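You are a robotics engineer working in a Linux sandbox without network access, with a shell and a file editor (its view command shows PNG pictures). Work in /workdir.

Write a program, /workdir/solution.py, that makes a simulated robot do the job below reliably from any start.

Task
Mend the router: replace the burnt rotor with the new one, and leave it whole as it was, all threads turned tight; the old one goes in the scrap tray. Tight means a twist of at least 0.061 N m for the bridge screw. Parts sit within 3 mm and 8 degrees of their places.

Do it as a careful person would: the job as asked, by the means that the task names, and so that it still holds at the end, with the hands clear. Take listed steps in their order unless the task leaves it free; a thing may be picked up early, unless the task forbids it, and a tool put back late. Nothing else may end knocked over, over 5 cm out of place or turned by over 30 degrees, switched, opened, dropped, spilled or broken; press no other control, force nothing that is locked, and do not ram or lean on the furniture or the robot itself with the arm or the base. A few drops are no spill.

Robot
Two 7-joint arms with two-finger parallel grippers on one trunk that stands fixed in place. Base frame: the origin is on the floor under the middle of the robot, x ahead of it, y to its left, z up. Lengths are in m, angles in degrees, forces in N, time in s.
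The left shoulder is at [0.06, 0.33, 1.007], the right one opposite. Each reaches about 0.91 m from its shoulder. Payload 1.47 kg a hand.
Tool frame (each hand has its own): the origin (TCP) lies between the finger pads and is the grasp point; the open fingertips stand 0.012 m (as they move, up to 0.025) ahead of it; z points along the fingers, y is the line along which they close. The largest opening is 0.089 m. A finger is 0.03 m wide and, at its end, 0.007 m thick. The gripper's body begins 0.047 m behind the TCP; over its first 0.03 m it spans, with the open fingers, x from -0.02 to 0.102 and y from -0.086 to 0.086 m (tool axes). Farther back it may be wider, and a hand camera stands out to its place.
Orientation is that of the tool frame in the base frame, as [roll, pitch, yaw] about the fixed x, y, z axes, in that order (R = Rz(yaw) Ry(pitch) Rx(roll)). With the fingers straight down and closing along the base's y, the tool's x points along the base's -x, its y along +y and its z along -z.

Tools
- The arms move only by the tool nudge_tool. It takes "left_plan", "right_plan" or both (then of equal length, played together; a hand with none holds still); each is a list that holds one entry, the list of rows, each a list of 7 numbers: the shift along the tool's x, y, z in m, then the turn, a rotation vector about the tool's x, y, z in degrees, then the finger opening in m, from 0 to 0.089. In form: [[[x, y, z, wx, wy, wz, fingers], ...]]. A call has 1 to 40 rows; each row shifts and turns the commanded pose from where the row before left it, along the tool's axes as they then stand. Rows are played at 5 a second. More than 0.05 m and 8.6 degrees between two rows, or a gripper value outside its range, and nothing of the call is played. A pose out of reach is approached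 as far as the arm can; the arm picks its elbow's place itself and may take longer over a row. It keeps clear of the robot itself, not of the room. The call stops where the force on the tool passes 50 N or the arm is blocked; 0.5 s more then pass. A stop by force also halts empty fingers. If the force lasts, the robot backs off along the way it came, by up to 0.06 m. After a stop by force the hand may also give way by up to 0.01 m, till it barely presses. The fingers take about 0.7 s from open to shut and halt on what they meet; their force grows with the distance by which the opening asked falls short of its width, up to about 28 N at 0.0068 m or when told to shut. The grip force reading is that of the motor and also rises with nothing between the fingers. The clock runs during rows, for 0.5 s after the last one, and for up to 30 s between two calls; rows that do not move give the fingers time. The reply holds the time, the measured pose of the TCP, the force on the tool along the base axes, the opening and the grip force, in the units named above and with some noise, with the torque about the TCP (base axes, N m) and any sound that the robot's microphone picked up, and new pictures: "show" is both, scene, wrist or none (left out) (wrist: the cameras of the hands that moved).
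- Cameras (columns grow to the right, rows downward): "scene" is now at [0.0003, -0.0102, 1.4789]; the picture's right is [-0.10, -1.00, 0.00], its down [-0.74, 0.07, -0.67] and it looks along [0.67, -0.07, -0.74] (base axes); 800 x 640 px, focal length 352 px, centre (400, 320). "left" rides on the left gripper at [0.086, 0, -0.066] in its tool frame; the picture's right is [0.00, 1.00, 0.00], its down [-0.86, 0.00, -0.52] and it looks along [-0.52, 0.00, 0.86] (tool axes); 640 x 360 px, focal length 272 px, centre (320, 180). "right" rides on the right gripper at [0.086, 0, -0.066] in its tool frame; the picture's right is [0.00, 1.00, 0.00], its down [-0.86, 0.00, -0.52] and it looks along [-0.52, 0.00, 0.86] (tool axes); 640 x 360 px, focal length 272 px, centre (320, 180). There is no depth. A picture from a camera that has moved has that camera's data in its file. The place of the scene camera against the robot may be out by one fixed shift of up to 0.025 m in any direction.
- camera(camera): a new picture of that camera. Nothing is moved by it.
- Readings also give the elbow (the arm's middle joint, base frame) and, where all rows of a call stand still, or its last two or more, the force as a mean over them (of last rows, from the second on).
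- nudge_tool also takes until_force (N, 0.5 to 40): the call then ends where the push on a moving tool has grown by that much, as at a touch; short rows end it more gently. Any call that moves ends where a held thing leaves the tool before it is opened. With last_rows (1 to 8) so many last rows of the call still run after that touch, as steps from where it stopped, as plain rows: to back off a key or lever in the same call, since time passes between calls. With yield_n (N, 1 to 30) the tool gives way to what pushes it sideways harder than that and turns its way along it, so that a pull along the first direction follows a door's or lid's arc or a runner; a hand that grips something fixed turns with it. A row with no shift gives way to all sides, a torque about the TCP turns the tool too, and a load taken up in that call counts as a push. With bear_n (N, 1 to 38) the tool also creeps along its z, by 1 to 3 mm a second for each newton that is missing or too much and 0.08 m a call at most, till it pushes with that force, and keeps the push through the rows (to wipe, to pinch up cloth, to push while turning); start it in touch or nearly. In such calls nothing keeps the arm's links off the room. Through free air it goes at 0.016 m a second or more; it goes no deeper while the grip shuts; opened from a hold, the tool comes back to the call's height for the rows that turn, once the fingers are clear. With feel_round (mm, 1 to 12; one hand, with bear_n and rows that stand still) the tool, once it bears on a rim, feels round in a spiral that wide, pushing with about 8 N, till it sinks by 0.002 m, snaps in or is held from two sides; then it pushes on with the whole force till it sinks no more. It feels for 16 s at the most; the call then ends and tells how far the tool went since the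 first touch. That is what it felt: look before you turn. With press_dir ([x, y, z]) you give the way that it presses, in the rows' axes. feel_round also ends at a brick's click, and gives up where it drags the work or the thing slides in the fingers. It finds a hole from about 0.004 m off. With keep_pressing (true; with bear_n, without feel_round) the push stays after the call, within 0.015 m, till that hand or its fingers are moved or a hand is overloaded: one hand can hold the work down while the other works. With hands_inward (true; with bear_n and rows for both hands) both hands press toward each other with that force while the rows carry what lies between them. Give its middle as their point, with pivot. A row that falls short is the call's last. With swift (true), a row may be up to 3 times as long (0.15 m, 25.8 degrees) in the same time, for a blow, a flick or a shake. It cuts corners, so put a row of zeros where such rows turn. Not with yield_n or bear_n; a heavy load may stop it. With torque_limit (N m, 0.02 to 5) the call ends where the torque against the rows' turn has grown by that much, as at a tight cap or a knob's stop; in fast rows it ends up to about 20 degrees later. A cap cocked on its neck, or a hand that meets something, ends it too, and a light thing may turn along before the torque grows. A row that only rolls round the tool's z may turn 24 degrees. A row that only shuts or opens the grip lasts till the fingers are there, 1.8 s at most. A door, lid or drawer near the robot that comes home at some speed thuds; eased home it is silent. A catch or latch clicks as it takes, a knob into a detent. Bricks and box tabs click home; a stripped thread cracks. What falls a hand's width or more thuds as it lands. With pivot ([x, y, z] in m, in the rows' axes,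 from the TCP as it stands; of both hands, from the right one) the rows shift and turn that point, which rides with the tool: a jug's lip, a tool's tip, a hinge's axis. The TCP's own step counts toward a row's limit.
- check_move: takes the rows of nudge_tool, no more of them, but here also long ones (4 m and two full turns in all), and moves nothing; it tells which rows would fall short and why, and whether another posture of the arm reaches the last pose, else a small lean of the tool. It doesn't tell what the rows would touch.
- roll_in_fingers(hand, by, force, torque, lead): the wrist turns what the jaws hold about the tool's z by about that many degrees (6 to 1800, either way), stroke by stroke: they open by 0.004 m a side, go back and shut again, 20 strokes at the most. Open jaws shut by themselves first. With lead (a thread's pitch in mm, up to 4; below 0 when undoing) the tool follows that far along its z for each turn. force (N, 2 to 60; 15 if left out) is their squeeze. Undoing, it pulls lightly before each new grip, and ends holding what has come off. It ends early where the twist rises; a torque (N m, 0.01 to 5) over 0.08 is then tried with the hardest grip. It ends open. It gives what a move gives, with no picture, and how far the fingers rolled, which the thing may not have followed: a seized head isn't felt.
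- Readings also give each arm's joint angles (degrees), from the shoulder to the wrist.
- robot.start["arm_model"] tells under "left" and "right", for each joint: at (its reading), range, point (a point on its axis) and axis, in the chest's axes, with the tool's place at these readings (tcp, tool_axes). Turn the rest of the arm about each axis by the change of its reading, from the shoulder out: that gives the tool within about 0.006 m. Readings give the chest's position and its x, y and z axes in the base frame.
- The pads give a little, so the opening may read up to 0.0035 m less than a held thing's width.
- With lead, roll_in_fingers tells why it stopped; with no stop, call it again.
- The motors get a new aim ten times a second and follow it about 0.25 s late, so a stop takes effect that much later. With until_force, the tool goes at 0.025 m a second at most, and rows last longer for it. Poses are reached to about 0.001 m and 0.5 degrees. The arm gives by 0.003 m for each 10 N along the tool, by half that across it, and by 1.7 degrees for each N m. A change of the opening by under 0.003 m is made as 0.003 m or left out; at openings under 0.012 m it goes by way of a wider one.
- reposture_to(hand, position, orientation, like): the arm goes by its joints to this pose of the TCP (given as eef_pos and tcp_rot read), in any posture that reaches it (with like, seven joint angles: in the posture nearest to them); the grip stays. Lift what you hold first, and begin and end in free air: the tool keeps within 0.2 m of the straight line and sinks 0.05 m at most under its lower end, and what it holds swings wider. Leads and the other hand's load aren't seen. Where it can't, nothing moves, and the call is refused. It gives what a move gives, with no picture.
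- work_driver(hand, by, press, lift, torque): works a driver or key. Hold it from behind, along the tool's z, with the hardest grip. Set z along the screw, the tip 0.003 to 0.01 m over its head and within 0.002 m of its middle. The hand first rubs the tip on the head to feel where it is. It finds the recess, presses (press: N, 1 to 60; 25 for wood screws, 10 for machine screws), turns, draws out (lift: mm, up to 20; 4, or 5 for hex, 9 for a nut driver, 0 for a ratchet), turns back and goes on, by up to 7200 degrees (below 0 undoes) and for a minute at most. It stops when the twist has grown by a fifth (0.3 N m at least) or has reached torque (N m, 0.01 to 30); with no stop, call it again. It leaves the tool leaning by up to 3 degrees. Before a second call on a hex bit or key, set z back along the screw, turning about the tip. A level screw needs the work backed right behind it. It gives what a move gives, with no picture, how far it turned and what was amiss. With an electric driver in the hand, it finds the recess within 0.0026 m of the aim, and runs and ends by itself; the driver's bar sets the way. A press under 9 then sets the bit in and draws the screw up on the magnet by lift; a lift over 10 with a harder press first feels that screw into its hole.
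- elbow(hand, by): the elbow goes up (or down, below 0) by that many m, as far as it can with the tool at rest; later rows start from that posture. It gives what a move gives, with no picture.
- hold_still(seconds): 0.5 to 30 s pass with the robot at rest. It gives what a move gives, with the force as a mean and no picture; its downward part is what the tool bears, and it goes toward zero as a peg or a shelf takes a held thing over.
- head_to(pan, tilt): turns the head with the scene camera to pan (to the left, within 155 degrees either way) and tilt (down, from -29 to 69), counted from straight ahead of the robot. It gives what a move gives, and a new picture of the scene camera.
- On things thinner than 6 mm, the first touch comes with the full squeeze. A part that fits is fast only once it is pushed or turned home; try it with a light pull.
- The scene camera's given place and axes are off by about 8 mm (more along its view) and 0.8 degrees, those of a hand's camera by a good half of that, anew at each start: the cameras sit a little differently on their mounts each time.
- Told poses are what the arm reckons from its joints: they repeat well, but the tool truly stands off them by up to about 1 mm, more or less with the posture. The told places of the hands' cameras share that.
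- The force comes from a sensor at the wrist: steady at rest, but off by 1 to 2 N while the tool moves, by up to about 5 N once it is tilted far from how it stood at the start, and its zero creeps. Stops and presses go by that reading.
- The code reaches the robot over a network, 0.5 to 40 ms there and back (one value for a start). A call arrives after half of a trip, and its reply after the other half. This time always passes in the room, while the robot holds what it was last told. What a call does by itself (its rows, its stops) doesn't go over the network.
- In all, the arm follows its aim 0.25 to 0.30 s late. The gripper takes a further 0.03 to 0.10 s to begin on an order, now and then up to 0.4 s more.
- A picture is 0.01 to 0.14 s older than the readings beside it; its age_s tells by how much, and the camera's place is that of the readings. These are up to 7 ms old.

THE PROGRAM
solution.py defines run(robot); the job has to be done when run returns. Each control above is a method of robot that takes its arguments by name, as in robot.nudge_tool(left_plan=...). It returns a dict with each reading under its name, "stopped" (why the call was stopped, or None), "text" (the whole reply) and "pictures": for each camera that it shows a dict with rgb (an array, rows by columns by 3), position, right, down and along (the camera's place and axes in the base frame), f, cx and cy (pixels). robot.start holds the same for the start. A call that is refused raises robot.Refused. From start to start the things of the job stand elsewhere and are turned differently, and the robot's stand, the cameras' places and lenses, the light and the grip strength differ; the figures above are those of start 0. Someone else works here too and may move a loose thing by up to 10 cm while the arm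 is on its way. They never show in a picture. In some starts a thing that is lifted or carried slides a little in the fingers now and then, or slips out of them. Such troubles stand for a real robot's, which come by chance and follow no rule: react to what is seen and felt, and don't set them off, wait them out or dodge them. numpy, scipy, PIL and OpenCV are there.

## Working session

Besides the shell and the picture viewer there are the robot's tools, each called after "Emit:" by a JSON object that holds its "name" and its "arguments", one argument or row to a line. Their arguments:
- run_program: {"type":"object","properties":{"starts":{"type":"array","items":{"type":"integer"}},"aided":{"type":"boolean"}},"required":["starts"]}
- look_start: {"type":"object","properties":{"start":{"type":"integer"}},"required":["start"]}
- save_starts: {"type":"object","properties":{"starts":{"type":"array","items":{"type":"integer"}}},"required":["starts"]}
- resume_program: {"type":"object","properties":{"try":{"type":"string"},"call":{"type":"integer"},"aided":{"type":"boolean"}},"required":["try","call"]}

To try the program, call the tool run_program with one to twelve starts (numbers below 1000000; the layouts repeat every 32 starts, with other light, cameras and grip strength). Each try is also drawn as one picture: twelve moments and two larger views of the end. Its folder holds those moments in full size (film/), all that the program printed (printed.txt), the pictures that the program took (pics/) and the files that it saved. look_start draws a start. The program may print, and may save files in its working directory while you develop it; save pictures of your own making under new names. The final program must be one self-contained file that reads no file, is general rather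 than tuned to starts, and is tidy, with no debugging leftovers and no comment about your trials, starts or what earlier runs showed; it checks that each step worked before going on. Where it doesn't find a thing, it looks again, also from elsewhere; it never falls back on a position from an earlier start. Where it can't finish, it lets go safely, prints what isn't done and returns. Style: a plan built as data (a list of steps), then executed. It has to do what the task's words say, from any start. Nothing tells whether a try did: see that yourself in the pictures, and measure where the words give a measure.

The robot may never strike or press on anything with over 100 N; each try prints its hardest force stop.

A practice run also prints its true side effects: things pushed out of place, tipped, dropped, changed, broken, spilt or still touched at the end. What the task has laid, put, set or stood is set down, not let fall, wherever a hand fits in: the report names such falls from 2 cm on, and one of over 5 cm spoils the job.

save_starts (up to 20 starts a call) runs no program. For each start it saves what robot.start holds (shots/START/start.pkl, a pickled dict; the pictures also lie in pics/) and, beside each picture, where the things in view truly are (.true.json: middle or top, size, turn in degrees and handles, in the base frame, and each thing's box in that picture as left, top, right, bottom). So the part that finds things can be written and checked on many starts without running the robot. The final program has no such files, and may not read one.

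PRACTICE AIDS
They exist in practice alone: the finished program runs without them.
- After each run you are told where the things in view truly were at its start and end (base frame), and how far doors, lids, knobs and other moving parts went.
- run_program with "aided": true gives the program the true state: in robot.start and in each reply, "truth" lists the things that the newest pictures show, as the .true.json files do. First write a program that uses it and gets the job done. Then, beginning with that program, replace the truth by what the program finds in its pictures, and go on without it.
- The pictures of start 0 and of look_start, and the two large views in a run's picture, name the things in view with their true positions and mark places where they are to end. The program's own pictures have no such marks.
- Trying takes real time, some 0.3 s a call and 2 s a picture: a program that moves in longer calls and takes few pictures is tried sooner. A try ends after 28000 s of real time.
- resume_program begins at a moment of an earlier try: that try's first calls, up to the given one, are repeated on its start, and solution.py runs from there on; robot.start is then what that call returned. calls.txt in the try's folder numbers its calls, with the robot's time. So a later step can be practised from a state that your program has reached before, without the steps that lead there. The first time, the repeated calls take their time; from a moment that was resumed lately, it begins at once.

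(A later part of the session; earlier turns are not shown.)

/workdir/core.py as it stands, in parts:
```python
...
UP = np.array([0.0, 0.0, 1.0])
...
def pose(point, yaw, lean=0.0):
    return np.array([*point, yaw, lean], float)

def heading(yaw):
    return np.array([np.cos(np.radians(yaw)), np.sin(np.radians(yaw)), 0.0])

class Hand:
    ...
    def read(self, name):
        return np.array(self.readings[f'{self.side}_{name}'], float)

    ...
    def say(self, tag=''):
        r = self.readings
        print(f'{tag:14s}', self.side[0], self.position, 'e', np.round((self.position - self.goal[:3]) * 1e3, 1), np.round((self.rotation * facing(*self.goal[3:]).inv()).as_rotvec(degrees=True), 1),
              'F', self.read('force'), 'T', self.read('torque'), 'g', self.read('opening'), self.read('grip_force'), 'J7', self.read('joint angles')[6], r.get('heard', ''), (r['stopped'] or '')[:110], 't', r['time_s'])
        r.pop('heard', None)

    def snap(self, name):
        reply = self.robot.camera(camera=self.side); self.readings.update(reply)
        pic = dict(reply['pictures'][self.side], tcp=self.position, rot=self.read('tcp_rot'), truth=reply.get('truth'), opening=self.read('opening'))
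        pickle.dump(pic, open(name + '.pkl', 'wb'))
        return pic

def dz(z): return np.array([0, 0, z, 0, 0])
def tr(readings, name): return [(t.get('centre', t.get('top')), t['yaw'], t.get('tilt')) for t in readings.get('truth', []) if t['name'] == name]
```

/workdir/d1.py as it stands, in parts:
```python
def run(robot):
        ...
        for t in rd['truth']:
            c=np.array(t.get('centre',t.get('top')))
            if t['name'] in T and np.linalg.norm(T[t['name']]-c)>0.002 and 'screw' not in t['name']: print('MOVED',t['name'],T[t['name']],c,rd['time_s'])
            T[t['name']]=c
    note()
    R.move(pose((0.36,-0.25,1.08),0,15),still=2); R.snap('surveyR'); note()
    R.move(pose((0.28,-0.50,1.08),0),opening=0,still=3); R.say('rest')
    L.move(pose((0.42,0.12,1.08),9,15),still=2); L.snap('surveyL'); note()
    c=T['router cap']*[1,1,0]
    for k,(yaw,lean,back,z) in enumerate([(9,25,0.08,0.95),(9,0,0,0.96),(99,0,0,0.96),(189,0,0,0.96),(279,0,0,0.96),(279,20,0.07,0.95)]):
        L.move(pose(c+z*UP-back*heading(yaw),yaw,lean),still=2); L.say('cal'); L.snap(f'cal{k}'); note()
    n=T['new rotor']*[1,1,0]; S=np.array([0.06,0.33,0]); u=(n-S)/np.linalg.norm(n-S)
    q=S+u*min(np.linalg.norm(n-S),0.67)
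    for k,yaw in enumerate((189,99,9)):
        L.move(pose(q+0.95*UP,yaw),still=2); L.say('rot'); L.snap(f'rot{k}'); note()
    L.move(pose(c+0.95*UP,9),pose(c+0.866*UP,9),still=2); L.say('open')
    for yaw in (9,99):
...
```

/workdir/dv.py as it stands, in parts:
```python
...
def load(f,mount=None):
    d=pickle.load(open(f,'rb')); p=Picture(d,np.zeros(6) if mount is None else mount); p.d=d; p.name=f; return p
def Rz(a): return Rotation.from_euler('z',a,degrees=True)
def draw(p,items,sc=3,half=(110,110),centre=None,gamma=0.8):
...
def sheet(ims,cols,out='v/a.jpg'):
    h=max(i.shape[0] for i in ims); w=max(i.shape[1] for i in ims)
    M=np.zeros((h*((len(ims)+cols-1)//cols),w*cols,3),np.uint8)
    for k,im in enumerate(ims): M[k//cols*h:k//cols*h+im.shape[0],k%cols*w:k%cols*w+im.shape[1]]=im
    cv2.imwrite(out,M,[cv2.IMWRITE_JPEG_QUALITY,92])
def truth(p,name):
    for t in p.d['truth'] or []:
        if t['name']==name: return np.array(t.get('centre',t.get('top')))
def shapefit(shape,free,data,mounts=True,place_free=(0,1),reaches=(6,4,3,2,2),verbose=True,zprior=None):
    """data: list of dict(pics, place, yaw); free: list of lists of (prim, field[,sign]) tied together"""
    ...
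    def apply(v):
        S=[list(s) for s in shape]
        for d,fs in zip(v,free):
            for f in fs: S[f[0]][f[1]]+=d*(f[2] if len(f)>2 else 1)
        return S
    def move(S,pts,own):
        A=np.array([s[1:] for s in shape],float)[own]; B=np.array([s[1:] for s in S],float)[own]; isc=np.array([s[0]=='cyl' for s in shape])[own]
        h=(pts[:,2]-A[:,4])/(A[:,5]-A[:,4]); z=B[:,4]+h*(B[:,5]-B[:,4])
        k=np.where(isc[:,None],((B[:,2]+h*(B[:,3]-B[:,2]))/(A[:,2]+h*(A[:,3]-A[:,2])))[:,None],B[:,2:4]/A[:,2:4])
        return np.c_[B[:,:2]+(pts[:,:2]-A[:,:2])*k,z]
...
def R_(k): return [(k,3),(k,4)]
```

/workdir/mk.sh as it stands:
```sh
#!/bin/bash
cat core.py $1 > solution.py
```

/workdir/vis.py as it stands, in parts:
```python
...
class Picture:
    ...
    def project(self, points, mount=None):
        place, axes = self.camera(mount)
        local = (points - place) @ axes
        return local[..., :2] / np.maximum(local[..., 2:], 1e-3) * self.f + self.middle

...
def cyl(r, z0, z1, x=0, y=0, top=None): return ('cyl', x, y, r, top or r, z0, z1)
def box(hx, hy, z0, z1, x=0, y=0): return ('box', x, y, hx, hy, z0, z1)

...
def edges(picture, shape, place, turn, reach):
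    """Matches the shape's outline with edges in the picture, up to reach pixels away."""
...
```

```bash
cd /workdir; cat > t.py <<'E'
from dv import *
S=[box(50,61.7,0,7.2),cyl(41,7.2,30.3),cyl(32.9,30.3,78.8),cyl(32.9,78.8,129.5),cyl(30,129.5,135.7),cyl(20,135.7,151.6)]+[cyl(4.1,7.7,8.7,x,y) for x in (-40,40) for y in (-52,52)]
X=[box(24,26,0,13.5,50,180),box(18,56,0,12.2,50,-190),box(12,12.8,12,43.4,50.5,-220.5)]
touch={2:(648.6,44.0),7:(548.6,144.0),9:(648.8,44.5),12:(648.4,93.9),14:(598.4,144.0),17:(648.1,43.6)}
for name,SS,pat in (('all',S+X,'cal*'),('router',S,'cal*'),('router4',S,'cal[1-4]*')):
  for s in touch:
    x=np.load(f'm{s}L.npy'); pics=[load(f,x) for f in sorted(glob.glob(f'runs/020_start{s}/{pat}.pkl'))]
    v=np.r_[x*1e3,truth(pics[0],'router cap')[:2]*1e3,740,0,0,9*17.45]
    def un(v): return v[:6]*1e-3,v[6:9]*1e-3,Rotation.from_euler('zxy',v[[11,9,10]]*1e-3)
    for reach in (4,3,2):
        m,c,R=un(v)
        for p in pics: p.mount=m
        obs=[(p,*edges(p,SS,c,R,reach)) for p in pics]
        def fun(v):
            m,c,R=un(v); return np.concatenate([((p.project(c+R.apply(pts)*1e-3,m)-px)*nr).sum(1)*w for p,pts,nr,px,w in obs])
        v=least_squares(fun,v,loss='cauchy',f_scale=0.4).x
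    m,c,R=un(v); print(name,s,v[:6],'tilt',v[9:11],'z',v[8].round(2),'yaw',(v[11]/17.45).round(2),[np.round((c+R.apply([0,0,h]))[:2]*1e3-touch[s],2) for h in (0,0.125,0.22)])
E
time python3 t.py
```

```text
all 2 [ 1.619 -0.259 -3.415  2.857  6.736  5.056] tilt [-1.403  0.113] z 741.13 yaw 8.97 [array([-0.42, -0.3 ]), array([-0.41, -0.12]), array([-0.4 ,  0.01])]
all 7 [-2.776  1.71   5.488  1.332 -5.648  1.339] tilt [1.461 1.348] z 740.65 yaw 8.86 [array([-0.49,  1.12]), array([-0.33,  0.93]), array([-0.2,  0.8])]
all 9 [-0.42  -1.331 -3.613 -2.402 -5.772  0.007] tilt [-1.579 -1.254] z 740.72 yaw 8.98 [array([-0.22, -0.63]), array([-0.37, -0.43]), array([-0.49, -0.28])]
all 12 [-2.696 -2.713  6.014  2.239 -5.61  -1.945] tilt [0.804 1.776] z 739.29 yaw 9.06 [array([-0.33,  0.06]), array([-0.11, -0.04]), array([ 0.06, -0.11])]
all 14 [-5.309  3.801 -4.071 12.169 -0.121  6.277] tilt [-0.955 -0.353] z 740.66 yaw 9.02 [array([ 0.11, -0.7 ]), array([ 0.07, -0.58]), array([ 0.03, -0.49])]
all 17 [ 3.29  -2.011  5.04   3.004  4.057  1.778] tilt [0.743 3.425] z 739.85 yaw 9.07 [array([-0.09,  0.63]), array([0.33, 0.53]), array([0.66, 0.46])]
router 2 [ 1.954 -0.405 -3.117  3.14   4.975  6.866] tilt [-1.17 -0.25] z 740.76 yaw 8.81 [array([-0.38, -0.3 ]), array([-0.41, -0.15]), array([-0.43, -0.04])]
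router 7 [-2.858  1.612  5.581  1.651 -5.056 -0.537] tilt [1.702 1.397] z 740.27 yaw 9.03 [array([-0.46,  1.13]), array([-0.28,  0.92]), array([-0.15,  0.76])]
router 9 [-0.566 -1.502 -3.25  -2.079 -4.964 -1.257] tilt [-1.217 -1.426] z 740.33 yaw 9.04 [array([-0.17, -0.6 ]), array([-0.35, -0.44]), array([-0.48, -0.33])]
router 12 [-3.159 -2.84   6.196  2.196 -2.999 -5.731] tilt [0.313 1.479] z 739.03 yaw 9.37 [array([-0.26,  0.02]), array([-0.08, -0.02]), array([ 0.06, -0.05])]
router 14 [-5.306  3.816 -4.132 12.403 -0.18   6.578] tilt [-0.466 -0.219] z 740.54 yaw 9.04 [array([ 0.11, -0.66]), array([ 0.08, -0.6 ]), array([ 0.06, -0.56])]
router 17 [ 3.501 -2.097  5.14   3.399  2.982  2.387] tilt [1.005 3.385] z 739.5 yaw 8.97 [array([-0.06,  0.64]), array([0.37, 0.52]), array([0.69, 0.42])]
router4 2 [ -14.322   -7.217   10.266    4.003   99.831 -148.523] tilt [-1.918  0.369] z 725.52 yaw 19.17 [array([-0.39, -0.51]), array([-0.35, -0.27]), array([-0.31, -0.08])]
router4 7 [ -3.313  27.411 -36.748   2.593  -2.049  -4.597] tilt [1.414 0.9  ] z 789.84 yaw 9.34 [array([-0.37,  1.11]), array([-0.26,  0.94]), array([-0.17,  0.8 ])]
router4 9 [  9.593 -33.269  50.476  -1.334 -63.977  96.924] tilt [-1.595 -1.689] z 677.64 yaw 2.43 [array([ 0.05, -0.72]), array([-0.16, -0.52]), array([-0.32, -0.37])]
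router4 12 [ -23.676   21.447  -27.671    1.376  121.95  -215.276] tilt [-0.269  1.693] z 780.65 yaw 23.39 [array([-0.4 , -0.32]), array([-0.19, -0.29]), array([-0.03, -0.26])]
router4 14 [  26.434   36.953  -50.954   11.843 -193.435  330.968] tilt [ 0.465 -1.235] z 797.5 yaw -12.6 [array([ 0.16, -0.1 ]), array([ 0.01, -0.16]), array([-0.11, -0.2 ])]
router4 17 [  32.508   67.714  -97.656    3.299 -176.64   300.98 ] tilt [1.386 2.492] z 863.36 yaw -11.01 [array([0.1 , 1.21]), array([0.41, 1.04]), array([0.64, 0.91])]
real	0m6.563s
user	0m12.449s
sys	0m0.048s
```

```bash
cd /workdir; cat > d2.py <<'E'
def run(robot):
    rd=dict(robot.start); L=Hand(robot,'left',rd); R=Hand(robot,'right',rd)
    c=np.array(tr(rd,'router cap')[0][0])*[1,1,0]
    R.move(pose((0.28,-0.50,1.08),0))
    L.move(pose(c+0.95*UP,9),pose(c+0.866*UP,9),still=2)
    for yaw in (9,189,99):
        u=heading(yaw+90)
        for d in (-3,-1.5,0,1.5,3):
            L.move(pose(c+0.866*UP+u*d*1e-3,yaw),opening=0.075,still=3); a=(L.position-c)@u*1e3
            L.move(opening=0,still=5)
            print(yaw,d,'before %.2f after %.2f F %.2f'%(a,(L.position-c)@u*1e3,L.read('mean force')@u),L.read('opening'),rd.pop('heard',''))
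            if yaw==9 and abs(d)==3: L.snap(f'g{d}')
            L.move(opening=0.075,still=2)
    L.move(pose(c+0.95*UP,99))
    for k in range(4):
        tgt=pose(c+0.94*UP+[0.001*k,-0.0013*k,0],99); cmd=tgt.copy(); out=[]
        for i in range(5):
            L.move(cmd+dz(0.004),cmd+dz(0.002),cmd,still=1); e=L.position-tgt[:3]; out.append(np.round(e*1e3,1)); cmd[:3]-=e*0.8
        print('peck',*out)
    for k in range(4):
        tgt=pose(c+0.94*UP+[-0.003*k,0.0023*k,0],99); cmd=tgt.copy(); out=[]
        for i in range(6):
            L.move(cmd,still=1); e=L.position-tgt[:3]; out.append(np.round(e*1e3,1)); cmd[:3]-=e*0.5
        print('flat',*out)
    for i in range(4):
        L.move(still=5); L.say()
E
./mk.sh d2.py
```

```text
(no output)
```

Emit:
{"name": "run_program", "arguments": {
  "starts": [7,14,8],
  "aided": true
}}

```text
start 7: the program ran to its end; ended at 140 s after 98 calls; force stops 0; side effects: none; picture: runs/021_start7/film.png
truly, at the start (base frame, m): new rotor middle [0.55, 0.06, 0.8], turned -15.0 degrees; router cap middle [0.549, 0.144, 0.856], turned -81.0 degrees; scrap tray inside top [0.532, -0.13, 0.744], turned -73.0 degrees; hex screwdriver middle [0.632, -0.066, 0.808], turned -81.0 degrees; scrap tray middle [0.532, -0.13, 0.754], turned -73.0 degrees
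truly, at the end (base frame, m): new rotor middle [0.55, 0.06, 0.8], turned -15.0 degrees; router cap middle [0.549, 0.143, 0.856], turned -80.0 degrees; scrap tray inside top [0.532, -0.13, 0.744], turned -73.0 degrees; hex screwdriver middle [0.632, -0.066, 0.808], turned -81.0 degrees; leaflet middle [0.825, 0.264, 0.873], turned -63.0 degrees; scrap tray middle [0.532, -0.13, 0.754], turned -73.0 degrees
9 -3 before -2.61 after 0.42 F 3.78 0.0661 
9 -1.5 before -1.07 after -0.45 F 1.88 0.0661 pop
9 0 before 0.43 after -0.25 F -0.40 0.0661 snap
9 1.5 before 1.92 after -0.11 F -3.03 0.0661 
9 3 before 3.57 after 0.13 F -3.52 0.0661 
189 -3 before -3.54 after 0.13 F 3.59 0.0661 
189 -1.5 before -1.67 after -0.02 F 2.48 0.0661 
189 0 before -0.41 after 0.21 F 0.51 0.0661 
189 1.5 before 0.89 after 0.41 F -1.50 0.0661 
189 3 before 2.85 after 0.49 F -3.75 0.0661 
99 -3 before -3.16 after 0.18 F 5.90 0.0661 
99 -1.5 before -1.00 after 0.03 F 3.12 0.0661 
99 0 before 0.00 after 0.07 F 0.66 0.0661 
99 1.5 before 1.68 after 0.25 F -4.02 0.0661 
99 3 before 3.21 after 0.38 F -5.21 0.0661 
peck [ 0.   0.5 -0.6] [ 0.  -0.2  0.5] [-0.1 -0.1  0. ] [-0.1  0.1 -0.1] [0.1 0.2 0. ]
peck [-0.2  0.3 -0.4] [-0.2 -0.1 -0.2] [-0.3  0.   0.7] [ 0.3 -0.4 -0.4] [ 0.  -0.1  0. ]
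peck [-0.5 -0.1 -0.1] [-0.3  0.8 -0.6] [ 0.5 -0.2  0.2] [-0.3 -0.2  0.3] [ 0.2  0.5 -0.3]
peck [-0.5  0.5 -0.2] [ 0.2 -0.5  0. ] [-0.5  0.4 -0.1] [ 0.5  0.2 -0.1] [ 0.3 -0.1  0. ]
flat [-0.2  0.1  0. ] [-0.1  0.1  0. ] [-0.1  0.1  0. ] [-0.1  0.1  0. ] [-0.1  0.1  0. ] [-0.1  0.1  0. ]
flat [-0.3  0.   0. ] [-0.1  0.   0. ] [-0.1  0.   0.1] [-0.1  0.   0.1] [-0.1  0.   0.1] [-0.1  0.   0.1]
flat [-0.3  0.  -0.2] [-0.4  0.2 -0.3] [-0.4  0.2 -0.3] [-0.4  0.2 -0.3] [ 0.7 -0.3  0.7] [-0.5  0.  -0.6]
flat [-0.7  0.  -0.5] [0.4 0.6 0.2] [ 0.3 -0.3  0.4] [-0.8  0.1  0.4] [ 0.1 -0.2 -0.1] [ 0.1 -0.2 -0.1]
               l [0.5401 0.1507 0.9399] e [-0.3 -0.1  0.1] [-0.   0.1  0. ] F [-0.2  0.1  0.2] T [-0.03 -0.02  0.01] g 0.0749 0.1 J7 -69.0   t 135.3
               l [0.5401 0.1507 0.9399] e [-0.3 -0.1  0.1] [-0.   0.1  0. ] F [-0.1  0.1  0.3] T [-0.02  0.    0.01] g 0.0749 0.0 J7 -69.0   t 136.8
               l [0.5401 0.1507 0.9399] e [-0.3 -0.1  0.1] [-0.   0.1  0. ] F [0.  0.1 0.3] T [-0.03  0.01  0.01] g 0.0749 0.0 J7 -69.0   t 138.4
               l [0.5401 0.1507 0.9399] e [-0.3 -0.1  0.1] [-0.   0.1  0. ] F [-0.2  0.   0.1] T [-0.02 -0.02  0.01] g 0.0749 0.1 J7 -69.0   t 140.0

start 14: the program ran to its end; ended at 140 s after 98 calls; force stops 0; side effects: none; picture: runs/021_start14/film.png
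truly, at the start (base frame, m): new rotor middle [0.622, 0.23, 0.8], turned 4.0 degrees; router cap middle [0.599, 0.144, 0.856], turned -81.0 degrees; scrap tray inside top [0.515, -0.031, 0.744], turned -48.0 degrees; hex screwdriver middle [0.682, -0.066, 0.808], turned -81.0 degrees; scrap tray middle [0.515, -0.031, 0.754], turned -48.0 degrees
truly, at the end (base frame, m): new rotor middle [0.622, 0.23, 0.8], turned 4.0 degrees; router cap middle [0.598, 0.144, 0.856], turned -81.0 degrees; scrap tray inside top [0.515, -0.031, 0.744], turned -48.0 degrees; hex screwdriver middle [0.682, -0.066, 0.808], turned -81.0 degrees; scrap tray middle [0.515, -0.031, 0.754], turned -48.0 degrees; leaflet middle [0.895, 0.218, 0.873], turned -79.0 degrees; large carton middle [0.061, -0.714, 0.768], turned -81.0 degrees
9 -3 before -2.58 after 0.05 F 4.48 0.066 
9 -1.5 before -1.20 after 0.35 F 2.14 0.066 
9 0 before -0.10 after 0.20 F 0.09 0.066 
9 1.5 before 1.53 after 0.41 F -2.11 0.066 
9 3 before 2.93 after 0.94 F -2.71 0.066 pop
189 -3 before -3.45 after -1.03 F 3.72 0.066 snap
189 -1.5 before -1.92 after -0.85 F 1.86 0.066 
189 0 before 0.08 after -0.69 F -1.02 0.066 
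189 1.5 before 0.81 after -0.69 F -3.11 0.066 
189 3 before 2.25 after -0.50 F -3.10 0.066 
99 -3 before -3.17 after 0.60 F 6.45 0.066 
99 -1.5 before -1.54 after 0.53 F 3.86 0.066 
99 0 before 0.51 after 0.75 F 1.49 0.066 
99 1.5 before 1.16 after 0.75 F -2.15 0.066 
99 3 before 3.60 after 0.71 F -3.48 0.066 
peck [0.  0.6 0. ] [0.  0.4 0.2] [ 0.3 -0.7 -0.7] [-0.2  0.2  0. ] [-0.2 -0.1  0.4]
peck [-0.1  0.1  0. ] [-0.1 -0.3  0.3] [ 0.   0.7 -0.5] [ 0.1 -0.3 -0.3] [ 0.1 -0.1  0.4]
peck [-0.2 -0.3 -0.4] [0.4 0.4 0.1] [-0.3  0.3  0.1] [-0.5  0.1  0.4] [0.5 0.1 0.2]
peck [-0.6  0.1 -0.1] [0.6 0.3 0.1] [-0.4  0.2 -0.1] [ 0.  -0.1  0.2] [-0.1 -0.1 -0.4]
flat [ 0.1  0.1 -0.1] [ 0.1  0.  -0.2] [ 0.1  0.  -0.2] [ 0.1  0.  -0.2] [ 0.1  0.  -0.2] [ 0.1  0.  -0.2]
flat [-0.4  0.4  0. ] [-0.3  0.4 -0.1] [ 0.2 -0.5  0.1] [ 0.2 -0.5  0.1] [-0.1  0.3 -0.3] [-0.1  0.3 -0.3]
flat [-0.2 -0.1 -0.1] [ 0.   0.  -0.1] [-0.1  0.  -0.1] [-0.1 -0.1 -0.1] [ 0.   0.  -0.1] [-0.1 -0.1 -0.1]
flat [ 0.1  0.6 -0.2] [ 0.1  0.5 -0.3] [ 0.4 -0.4  0.6] [ 0.2 -0.4 -0.3] [-0.4  0.  -0.4] [-0.3  0.  -0.3]
               l [0.5897 0.151  0.9397] e [-0.1  0.3 -0.6] [-0.1  0.1  0.2] F [ 0.  -0.1 -0.2] T [0.03 0.01 0.01] g 0.0747 0.1 J7 -37.0   t 135.4
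               l [0.5897 0.1509 0.9397] e [-0.1  0.2 -0.6] [-0.1  0.1  0.2] F [ 0.1 -0.2 -0.1] T [0.03 0.02 0.01] g 0.0747 0.1 J7 -37.0   t 136.9
               l [0.5897 0.1509 0.9397] e [-0.1  0.2 -0.6] [-0.1  0.1  0.2] F [ 0.  -0.1 -0.2] T [0.02 0.01 0.01] g 0.0747 0.0 J7 -37.0   t 138.5
               l [0.5897 0.1509 0.9397] e [-0.1  0.2 -0.6] [-0.1  0.1  0.2] F [ 0.1 -0.2  0. ] T [0.02 0.03 0.01] g 0.0747 0.1 J7 -37.0   t 140.1

start 8: the program ran to its end; ended at 141 s after 98 calls; force stops 0; side effects: none; picture: runs/021_start8/film.png
truly, at the start (base frame, m): new rotor middle [0.658, 0.302, 0.8], turned 69.0 degrees; router cap middle [0.549, 0.094, 0.856], turned -81.0 degrees; scrap tray inside top [0.499, -0.195, 0.744], turned -76.0 degrees; hex screwdriver middle [0.632, -0.116, 0.808], turned -81.0 degrees; scrap tray middle [0.499, -0.195, 0.754], turned -76.0 degrees
truly, at the end (base frame, m): new rotor middle [0.658, 0.302, 0.8], turned 69.0 degrees; router cap middle [0.548, 0.094, 0.856], turned -81.0 degrees; scrap tray inside top [0.499, -0.195, 0.744], turned -76.0 degrees; hex screwdriver middle [0.632, -0.116, 0.808], turned -81.0 degrees; leaflet middle [0.855, 0.006, 0.873], turned -96.0 degrees; scrap tray middle [0.499, -0.195, 0.754], turned -76.0 degrees
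9 -3 before -2.96 after -0.39 F 3.37 0.0661 
9 -1.5 before -1.73 after -0.53 F 2.52 0.0661 
9 0 before -0.07 after -0.48 F -1.10 0.0661 
9 1.5 before 1.20 after 0.28 F -2.17 0.0661 pop
9 3 before 2.83 after 0.17 F -2.66 0.0661 snap
189 -3 before -2.91 after -0.45 F 2.80 0.0661 
189 -1.5 before -0.89 after -0.36 F 1.95 0.0661 
189 0 before 0.26 after -0.25 F -1.61 0.0661 
189 1.5 before 1.89 after -0.15 F -2.65 0.0661 
189 3 before 3.42 after -0.12 F -4.32 0.0661 
99 -3 before -2.77 after 0.47 F 7.40 0.0661 
99 -1.5 before -1.71 after 0.64 F 4.60 0.0661 
99 0 before -0.20 after 0.79 F 2.59 0.0661 
99 1.5 before 1.73 after 0.90 F -1.70 0.0661 
99 3 before 2.59 after 0.90 F -3.67 0.0661 
peck [-0.7  0.2  0.1] [ 0.6 -0.2 -0.1] [0.5 0.2 0.2] [-0.6 -0.3  0.1] [-0.4  0.   0.2]
peck [-0.1 -0.3  0.1] [0.  0.3 0.1] [-0.1 -0.1  0. ] [-0.2  0.4  0.3] [-0.2 -0.2 -0.2]
peck [-0.1 -0.4  0. ] [-0.2  0.1  0.1] [ 0.4  0.  -0.5] [0.  0.5 0.3] [0.  0.  0.2]
peck [-0.1  0.2  0.3] [ 0.1 -0.5 -0.6] [0.1 0.2 0.5] [-0.1  0.1 -0.1] [-0.2 -0.1  0.2]
flat [-0.4  0.   0.1] [-0.3 -0.2  0.1] [-0.3 -0.2  0.1] [0.7 0.3 0.1] [0.6 0.3 0. ] [-0.6 -0.5  0. ]
flat [-0.5 -0.2 -0.1] [-0.4 -0.1 -0.2] [ 0.8  0.2 -0.2] [ 0.8  0.1 -0.1] [-0.2 -0.2  0.3] [-0.2 -0.4  0.2]
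flat [ 0.  -0.2  0.1] [ 0.1 -0.2  0.2] [ 0.1 -0.1  0.1] [ 0.1 -0.2  0.1] [ 0.1 -0.2  0.1] [ 0.1 -0.1  0.1]
flat [ 0.5 -0.1 -0.1] [-0.6 -0.3  0.1] [0.3 0.2 0. ] [0.3 0.3 0.1] [0.3 0.3 0.1] [-0.6 -0.6  0.1]
               l [0.5394 0.1002 0.94  ] e [-0.2 -0.5  0.1] [-0.2 -0.1 -0.1] F [-0.3 -0.2  0. ] T [ 0.05 -0.05 -0.02] g 0.0749 0.0 J7 -69.2   t 136.6
               l [0.5394 0.1002 0.94  ] e [-0.2 -0.5  0.1] [-0.2 -0.1 -0.1] F [-0.1 -0.3 -0.2] T [ 0.05 -0.02 -0.02] g 0.0749 0.0 J7 -69.2   t 138.2
               l [0.5394 0.1003 0.94  ] e [-0.2 -0.4  0.1] [-0.2 -0.1 -0.1] F [-0.2  0.   0.1] T [ 0.01 -0.04 -0.01] g 0.0749 0.1 J7 -69.2   t 139.7
               l [0.5394 0.1003 0.94  ] e [-0.2 -0.4  0.1] [-0.2 -0.1 -0.1] F [0.  0.  0.3] T [ 0.01  0.   -0.01] g 0.0749 0.1 J7 -69.2   t 141.3
```

```bash
cd /workdir; cat runs/021_start*/printed.txt | cut -c1-200
```

```text
9 -3 before -2.58 after 0.05 F 4.48 0.066 
9 -1.5 before -1.20 after 0.35 F 2.14 0.066 
9 0 before -0.10 after 0.20 F 0.09 0.066 
9 1.5 before 1.53 after 0.41 F -2.11 0.066 
9 3 before 2.93 after 0.94 F -2.71 0.066 pop
189 -3 before -3.45 after -1.03 F 3.72 0.066 snap
189 -1.5 before -1.92 after -0.85 F 1.86 0.066 
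189 0 before 0.08 after -0.69 F -1.02 0.066 
189 1.5 before 0.81 after -0.69 F -3.11 0.066 
189 3 before 2.25 after -0.50 F -3.10 0.066 
99 -3 before -3.17 after 0.60 F 6.45 0.066 
99 -1.5 before -1.54 after 0.53 F 3.86 0.066 
99 0 before 0.51 after 0.75 F 1.49 0.066 
99 1.5 before 1.16 after 0.75 F -2.15 0.066 
99 3 before 3.60 after 0.71 F -3.48 0.066 
peck [0.  0.6 0. ] [0.  0.4 0.2] [ 0.3 -0.7 -0.7] [-0.2  0.2  0. ] [-0.2 -0.1  0.4]
peck [-0.1  0.1  0. ] [-0.1 -0.3  0.3] [ 0.   0.7 -0.5] [ 0.1 -0.3 -0.3] [ 0.1 -0.1  0.4]
peck [-0.2 -0.3 -0.4] [0.4 0.4 0.1] [-0.3  0.3  0.1] [-0.5  0.1  0.4] [0.5 0.1 0.2]
peck [-0.6  0.1 -0.1] [0.6 0.3 0.1] [-0.4  0.2 -0.1] [ 0.  -0.1  0.2] [-0.1 -0.1 -0.4]
flat [ 0.1  0.1 -0.1] [ 0.1  0.  -0.2] [ 0.1  0.  -0.2] [ 0.1  0.  -0.2] [ 0.1  0.  -0.2] [ 0.1  0.  -0.2]
flat [-0.4  0.4  0. ] [-0.3  0.4 -0.1] [ 0.2 -0.5  0.1] [ 0.2 -0.5  0.1] [-0.1  0.3 -0.3] [-0.1  0.3 -0.3]
flat [-0.2 -0.1 -0.1] [ 0.   0.  -0.1] [-0.1  0.  -0.1] [-0.1 -0.1 -0.1] [ 0.   0.  -0.1] [-0.1 -0.1 -0.1]
flat [ 0.1  0.6 -0.2] [ 0.1  0.5 -0.3] [ 0.4 -0.4  0.6] [ 0.2 -0.4 -0.3] [-0.4  0.  -0.4] [-0.3  0.  -0.3]
               l [0.5897 0.151  0.9397] e [-0.1  0.3 -0.6] [-0.1  0.1  0.2] F [ 0.  -0.1 -0.2] T [0.03 0.01 0.01] g 0.0747 0.1 J7 -37.0   t 135.4
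               l [0.5897 0.1509 0.9397] e [-0.1  0.2 -0.6] [-0.1  0.1  0.2] F [ 0.1 -0.2 -0.1] T [0.03 0.02 0.01] g 0.0747 0.1 J7 -37.0   t 136.9
               l [0.5897 0.1509 0.9397] e [-0.1  0.2 -0.6] [-0.1  0.1  0.2] F [ 0.  -0.1 -0.2] T [0.02 0.01 0.01] g 0.0747 0.0 J7 -37.0   t 138.5
               l [0.5897 0.1509 0.9397] e [-0.1  0.2 -0.6] [-0.1  0.1  0.2] F [ 0.1 -0.2  0. ] T [0.02 0.03 0.01] g 0.0747 0.1 J7 -37.0   t 140.1
9 -3 before -2.61 after 0.42 F 3.78 0.0661 
9 -1.5 before -1.07 after -0.45 F 1.88 0.0661 pop
9 0 before 0.43 after -0.25 F -0.40 0.0661 snap
9 1.5 before 1.92 after -0.11 F -3.03 0.0661 
9 3 before 3.57 after 0.13 F -3.52 0.0661 
189 -3 before -3.54 after 0.13 F 3.59 0.0661 
189 -1.5 before -1.67 after -0.02 F 2.48 0.0661 
189 0 before -0.41 after 0.21 F 0.51 0.0661 
189 1.5 before 0.89 after 0.41 F -1.50 0.0661 
189 3 before 2.85 after 0.49 F -3.75 0.0661 
99 -3 before -3.16 after 0.18 F 5.90 0.0661 
99 -1.5 before -1.00 after 0.03 F 3.12 0.0661 
99 0 before 0.00 after 0.07 F 0.66 0.0661 
99 1.5 before 1.68 after 0.25 F -4.02 0.0661 
99 3 before 3.21 after 0.38 F -5.21 0.0661 
peck [ 0.   0.5 -0.6] [ 0.  -0.2  0.5] [-0.1 -0.1  0. ] [-0.1  0.1 -0.1] [0.1 0.2 0. ]
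peck [-0.2  0.3 -0.4] [-0.2 -0.1 -0.2] [-0.3  0.   0.7] [ 0.3 -0.4 -0.4] [ 0.  -0.1  0. ]
peck [-0.5 -0.1 -0.1] [-0.3  0.8 -0.6] [ 0.5 -0.2  0.2] [-0.3 -0.2  0.3] [ 0.2  0.5 -0.3]
peck [-0.5  0.5 -0.2] [ 0.2 -0.5  0. ] [-0.5  0.4 -0.1] [ 0.5  0.2 -0.1] [ 0.3 -0.1  0. ]
flat [-0.2  0.1  0. ] [-0.1  0.1  0. ] [-0.1  0.1  0. ] [-0.1  0.1  0. ] [-0.1  0.1  0. ] [-0.1  0.1  0. ]
flat [-0.3  0.   0. ] [-0.1  0.   0. ] [-0.1  0.   0.1] [-0.1  0.   0.1] [-0.1  0.   0.1] [-0.1  0.   0.1]
flat [-0.3  0.  -0.2] [-0.4  0.2 -0.3] [-0.4  0.2 -0.3] [-0.4  0.2 -0.3] [ 0.7 -0.3  0.7] [-0.5  0.  -0.6]
flat [-0.7  0.  -0.5] [0.4 0.6 0.2] [ 0.3 -0.3  0.4] [-0.8  0.1  0.4] [ 0.1 -0.2 -0.1] [ 0.1 -0.2 -0.1]
               l [0.5401 0.1507 0.9399] e [-0.3 -0.1  0.1] [-0.   0.1  0. ] F [-0.2  0.1  0.2] T [-0.03 -0.02  0.01] g 0.0749 0.1 J7 -69.0   t 135.3
               l [0.5401 0.1507 0.9399] e [-0.3 -0.1  0.1] [-0.   0.1  0. ] F [-0.1  0.1  0.3] T [-0.02  0.    0.01] g 0.0749 0.0 J7 -69.0   t 136.8
               l [0.5401 0.1507 0.9399] e [-0.3 -0.1  0.1] [-0.   0.1  0. ] F [0.  0.1 0.3] T [-0.03  0.01  0.01] g 0.0749 0.0 J7 -69.0   t 138.4
               l [0.5401 0.1507 0.9399] e [-0.3 -0.1  0.1] [-0.   0.1  0. ] F [-0.2  0.   0.1] T [-0.02 -0.02  0.01] g 0.0749 0.1 J7 -69.0   t 140.0
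9 -3 before -2.96 after -0.39 F 3.37 0.0661 
9 -1.5 before -1.73 after -0.53 F 2.52 0.0661 
9 0 before -0.07 after -0.48 F -1.10 0.0661 
9 1.5 before 1.20 after 0.28 F -2.17 0.0661 pop
9 3 before 2.83 after 0.17 F -2.66 0.0661 snap
189 -3 before -2.91 after -0.45 F 2.80 0.0661 
189 -1.5 before -0.89 after -0.36 F 1.95 0.0661 
189 0 before 0.26 after -0.25 F -1.61 0.0661 
189 1.5 before 1.89 after -0.15 F -2.65 0.0661 
189 3 before 3.42 after -0.12 F -4.32 0.0661 
99 -3 before -2.77 after 0.47 F 7.40 0.0661 
99 -1.5 before -1.71 after 0.64 F 4.60 0.0661 
99 0 before -0.20 after 0.79 F 2.59 0.0661 
99 1.5 before 1.73 after 0.90 F -1.70 0.0661 
99 3 before 2.59 after 0.90 F -3.67 0.0661 
peck [-0.7  0.2  0.1] [ 0.6 -0.2 -0.1] [0.5 0.2 0.2] [-0.6 -0.3  0.1] [-0.4  0.   0.2]
peck [-0.1 -0.3  0.1] [0.  0.3 0.1] [-0.1 -0.1  0. ] [-0.2  0.4  0.3] [-0.2 -0.2 -0.2]
peck [-0.1 -0.4  0. ] [-0.2  0.1  0.1] [ 0.4  0.  -0.5] [0.  0.5 0.3] [0.  0.  0.2]
peck [-0.1  0.2  0.3] [ 0.1 -0.5 -0.6] [0.1 0.2 0.5] [-0.1  0.1 -0.1] [-0.2 -0.1  0.2]
flat [-0.4  0.   0.1] [-0.3 -0.2  0.1] [-0.3 -0.2  0.1] [0.7 0.3 0.1] [0.6 0.3 0. ] [-0.6 -0.5  0. ]
flat [-0.5 -0.2 -0.1] [-0.4 -0.1 -0.2] [ 0.8  0.2 -0.2] [ 0.8  0.1 -0.1] [-0.2 -0.2  0.3] [-0.2 -0.4  0.2]
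flat [ 0.  -0.2  0.1] [ 0.1 -0.2  0.2] [ 0.1 -0.1  0.1] [ 0.1 -0.2  0.1] [ 0.1 -0.2  0.1] [ 0.1 -0.1  0.1]
flat [ 0.5 -0.1 -0.1] [-0.6 -0.3  0.1] [0.3 0.2 0. ] [0.3 0.3 0.1] [0.3 0.3 0.1] [-0.6 -0.6  0.1]
               l [0.5394 0.1002 0.94  ] e [-0.2 -0.5  0.1] [-0.2 -0.1 -0.1] F [-0.3 -0.2  0. ] T [ 0.05 -0.05 -0.02] g 0.0749 0.0 J7 -69.2   t 136.6
               l [0.5394 0.1002 0.94  ] e [-0.2 -0.5  0.1] [-0.2 -0.1 -0.1] F [-0.1 -0.3 -0.2] T [ 0.05 -0.02 -0.02] g 0.0749 0.0 J7 -69.2   t 138.2
               l [0.5394 0.1003 0.94  ] e [-0.2 -0.4  0.1] [-0.2 -0.1 -0.1] F [-0.2  0.   0.1] T [ 0.01 -0.04 -0.01] g 0.0749 0.1 J7 -69.2   t 139.7
               l [0.5394 0.1003 0.94  ] e [-0.2 -0.4  0.1] [-0.2 -0.1 -0.1] F [0.  0.  0.3] T [ 0.01  0.   -0.01] g 0.0749 0.1 J7 -69.2   t 141.3
```

```bash
cd /workdir; cat > t.py <<'E'
from dv import *
ROTOR=[cyl(4,0,120),cyl(12,15,25),cyl(17,25,65),cyl(13.5,65,76),cyl(11.4,80,100)]
data=[]
for s in (2,7,9,12,14,17):
    x=np.load(f'm{s}L.npy'); pics=[load(f,x) for f in sorted(glob.glob(f'runs/020_start{s}/rot*.pkl')+glob.glob(f'runs/020_start{s}/cal5.pkl'))]
    data.append(dict(s=s,pics=pics,place=truth(pics[0],'new rotor')*[1,1,0]+[0,0,.7405],yaw=9))
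free=[R_(0),[(0,6)],R_(2),[(2,5),(1,6)],[(2,6),(3,5)],R_(3),[(3,6)],R_(4),[(4,5)],[(4,6)]]
S=shapefit(ROTOR,free,data,mounts=False,place_free=(0,1),reaches=(4,3,2,2))
for d in data: print(d['s'],d['place']*1e3,truth(d['pics'][0],'new rotor'))
ims=[draw(d['pics'][k],[(S,d['place'],Rz(d['yaw']))],sc=3.5,half=(55,70)) for d in data[1:4] for k in (0,1,2,3)]
sheet(ims,4)
x=np.load('x8R.npy'); c=np.array([.5487,.0941,.74])
OPEN=[cyl(32.9,30,78),cyl(30.5,78,84),cyl(28.5,84,90),box(7,6,90,106,21,0),box(7,6,90,106,-21,0),cyl(4.75,84,112,0,23),cyl(4.75,84,112,0,-23),box(7,28.5,112,120),cyl(12,112,129),cyl(4,100,130),cyl(4.2,120,125,0,23),cyl(4.2,120,125,0,-23)]
ims=[draw(load(f'runs/007_start8/in{k}.pkl',x),[(OPEN,c,Rz(9))],sc=3,half=(85,85)) for k in (0,2,4,5,7,9)]
sheet(ims,3,'v/b.jpg')
E
time python3 t.py
```

```text
reach 4 med 0.5017016024744785
reach 3 med 0.444468518468207
reach 2 med 0.40498259340819426
reach 2 med 0.39434756064138765
cyl [  0.     0.     3.85   3.85   0.   117.72]
cyl [ 0.   0.  12.  12.  15.  28.5]
cyl [ 0.    0.   17.07 17.07 28.5  66.59]
cyl [ 0.    0.   13.73 13.73 66.59 68.15]
cyl [ 0.    0.   11.31 11.31 82.64 98.73]
2 [758.008  12.145 740.5  ] [0.758 0.012 0.8  ]
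7 [549.838  60.964 740.5  ] [0.55 0.06 0.8 ]
9 [573.818  37.035 740.5  ] [0.574 0.037 0.8  ]
12 [765.923 284.831 740.5  ] [0.766 0.285 0.8  ]
14 [622.403 229.726 740.5  ] [0.622 0.23  0.8  ]
17 [678.846 -30.851 740.5  ] [ 0.679 -0.031  0.8  ]
real	0m1.444s
user	0m1.902s
sys	0m0.107s
```

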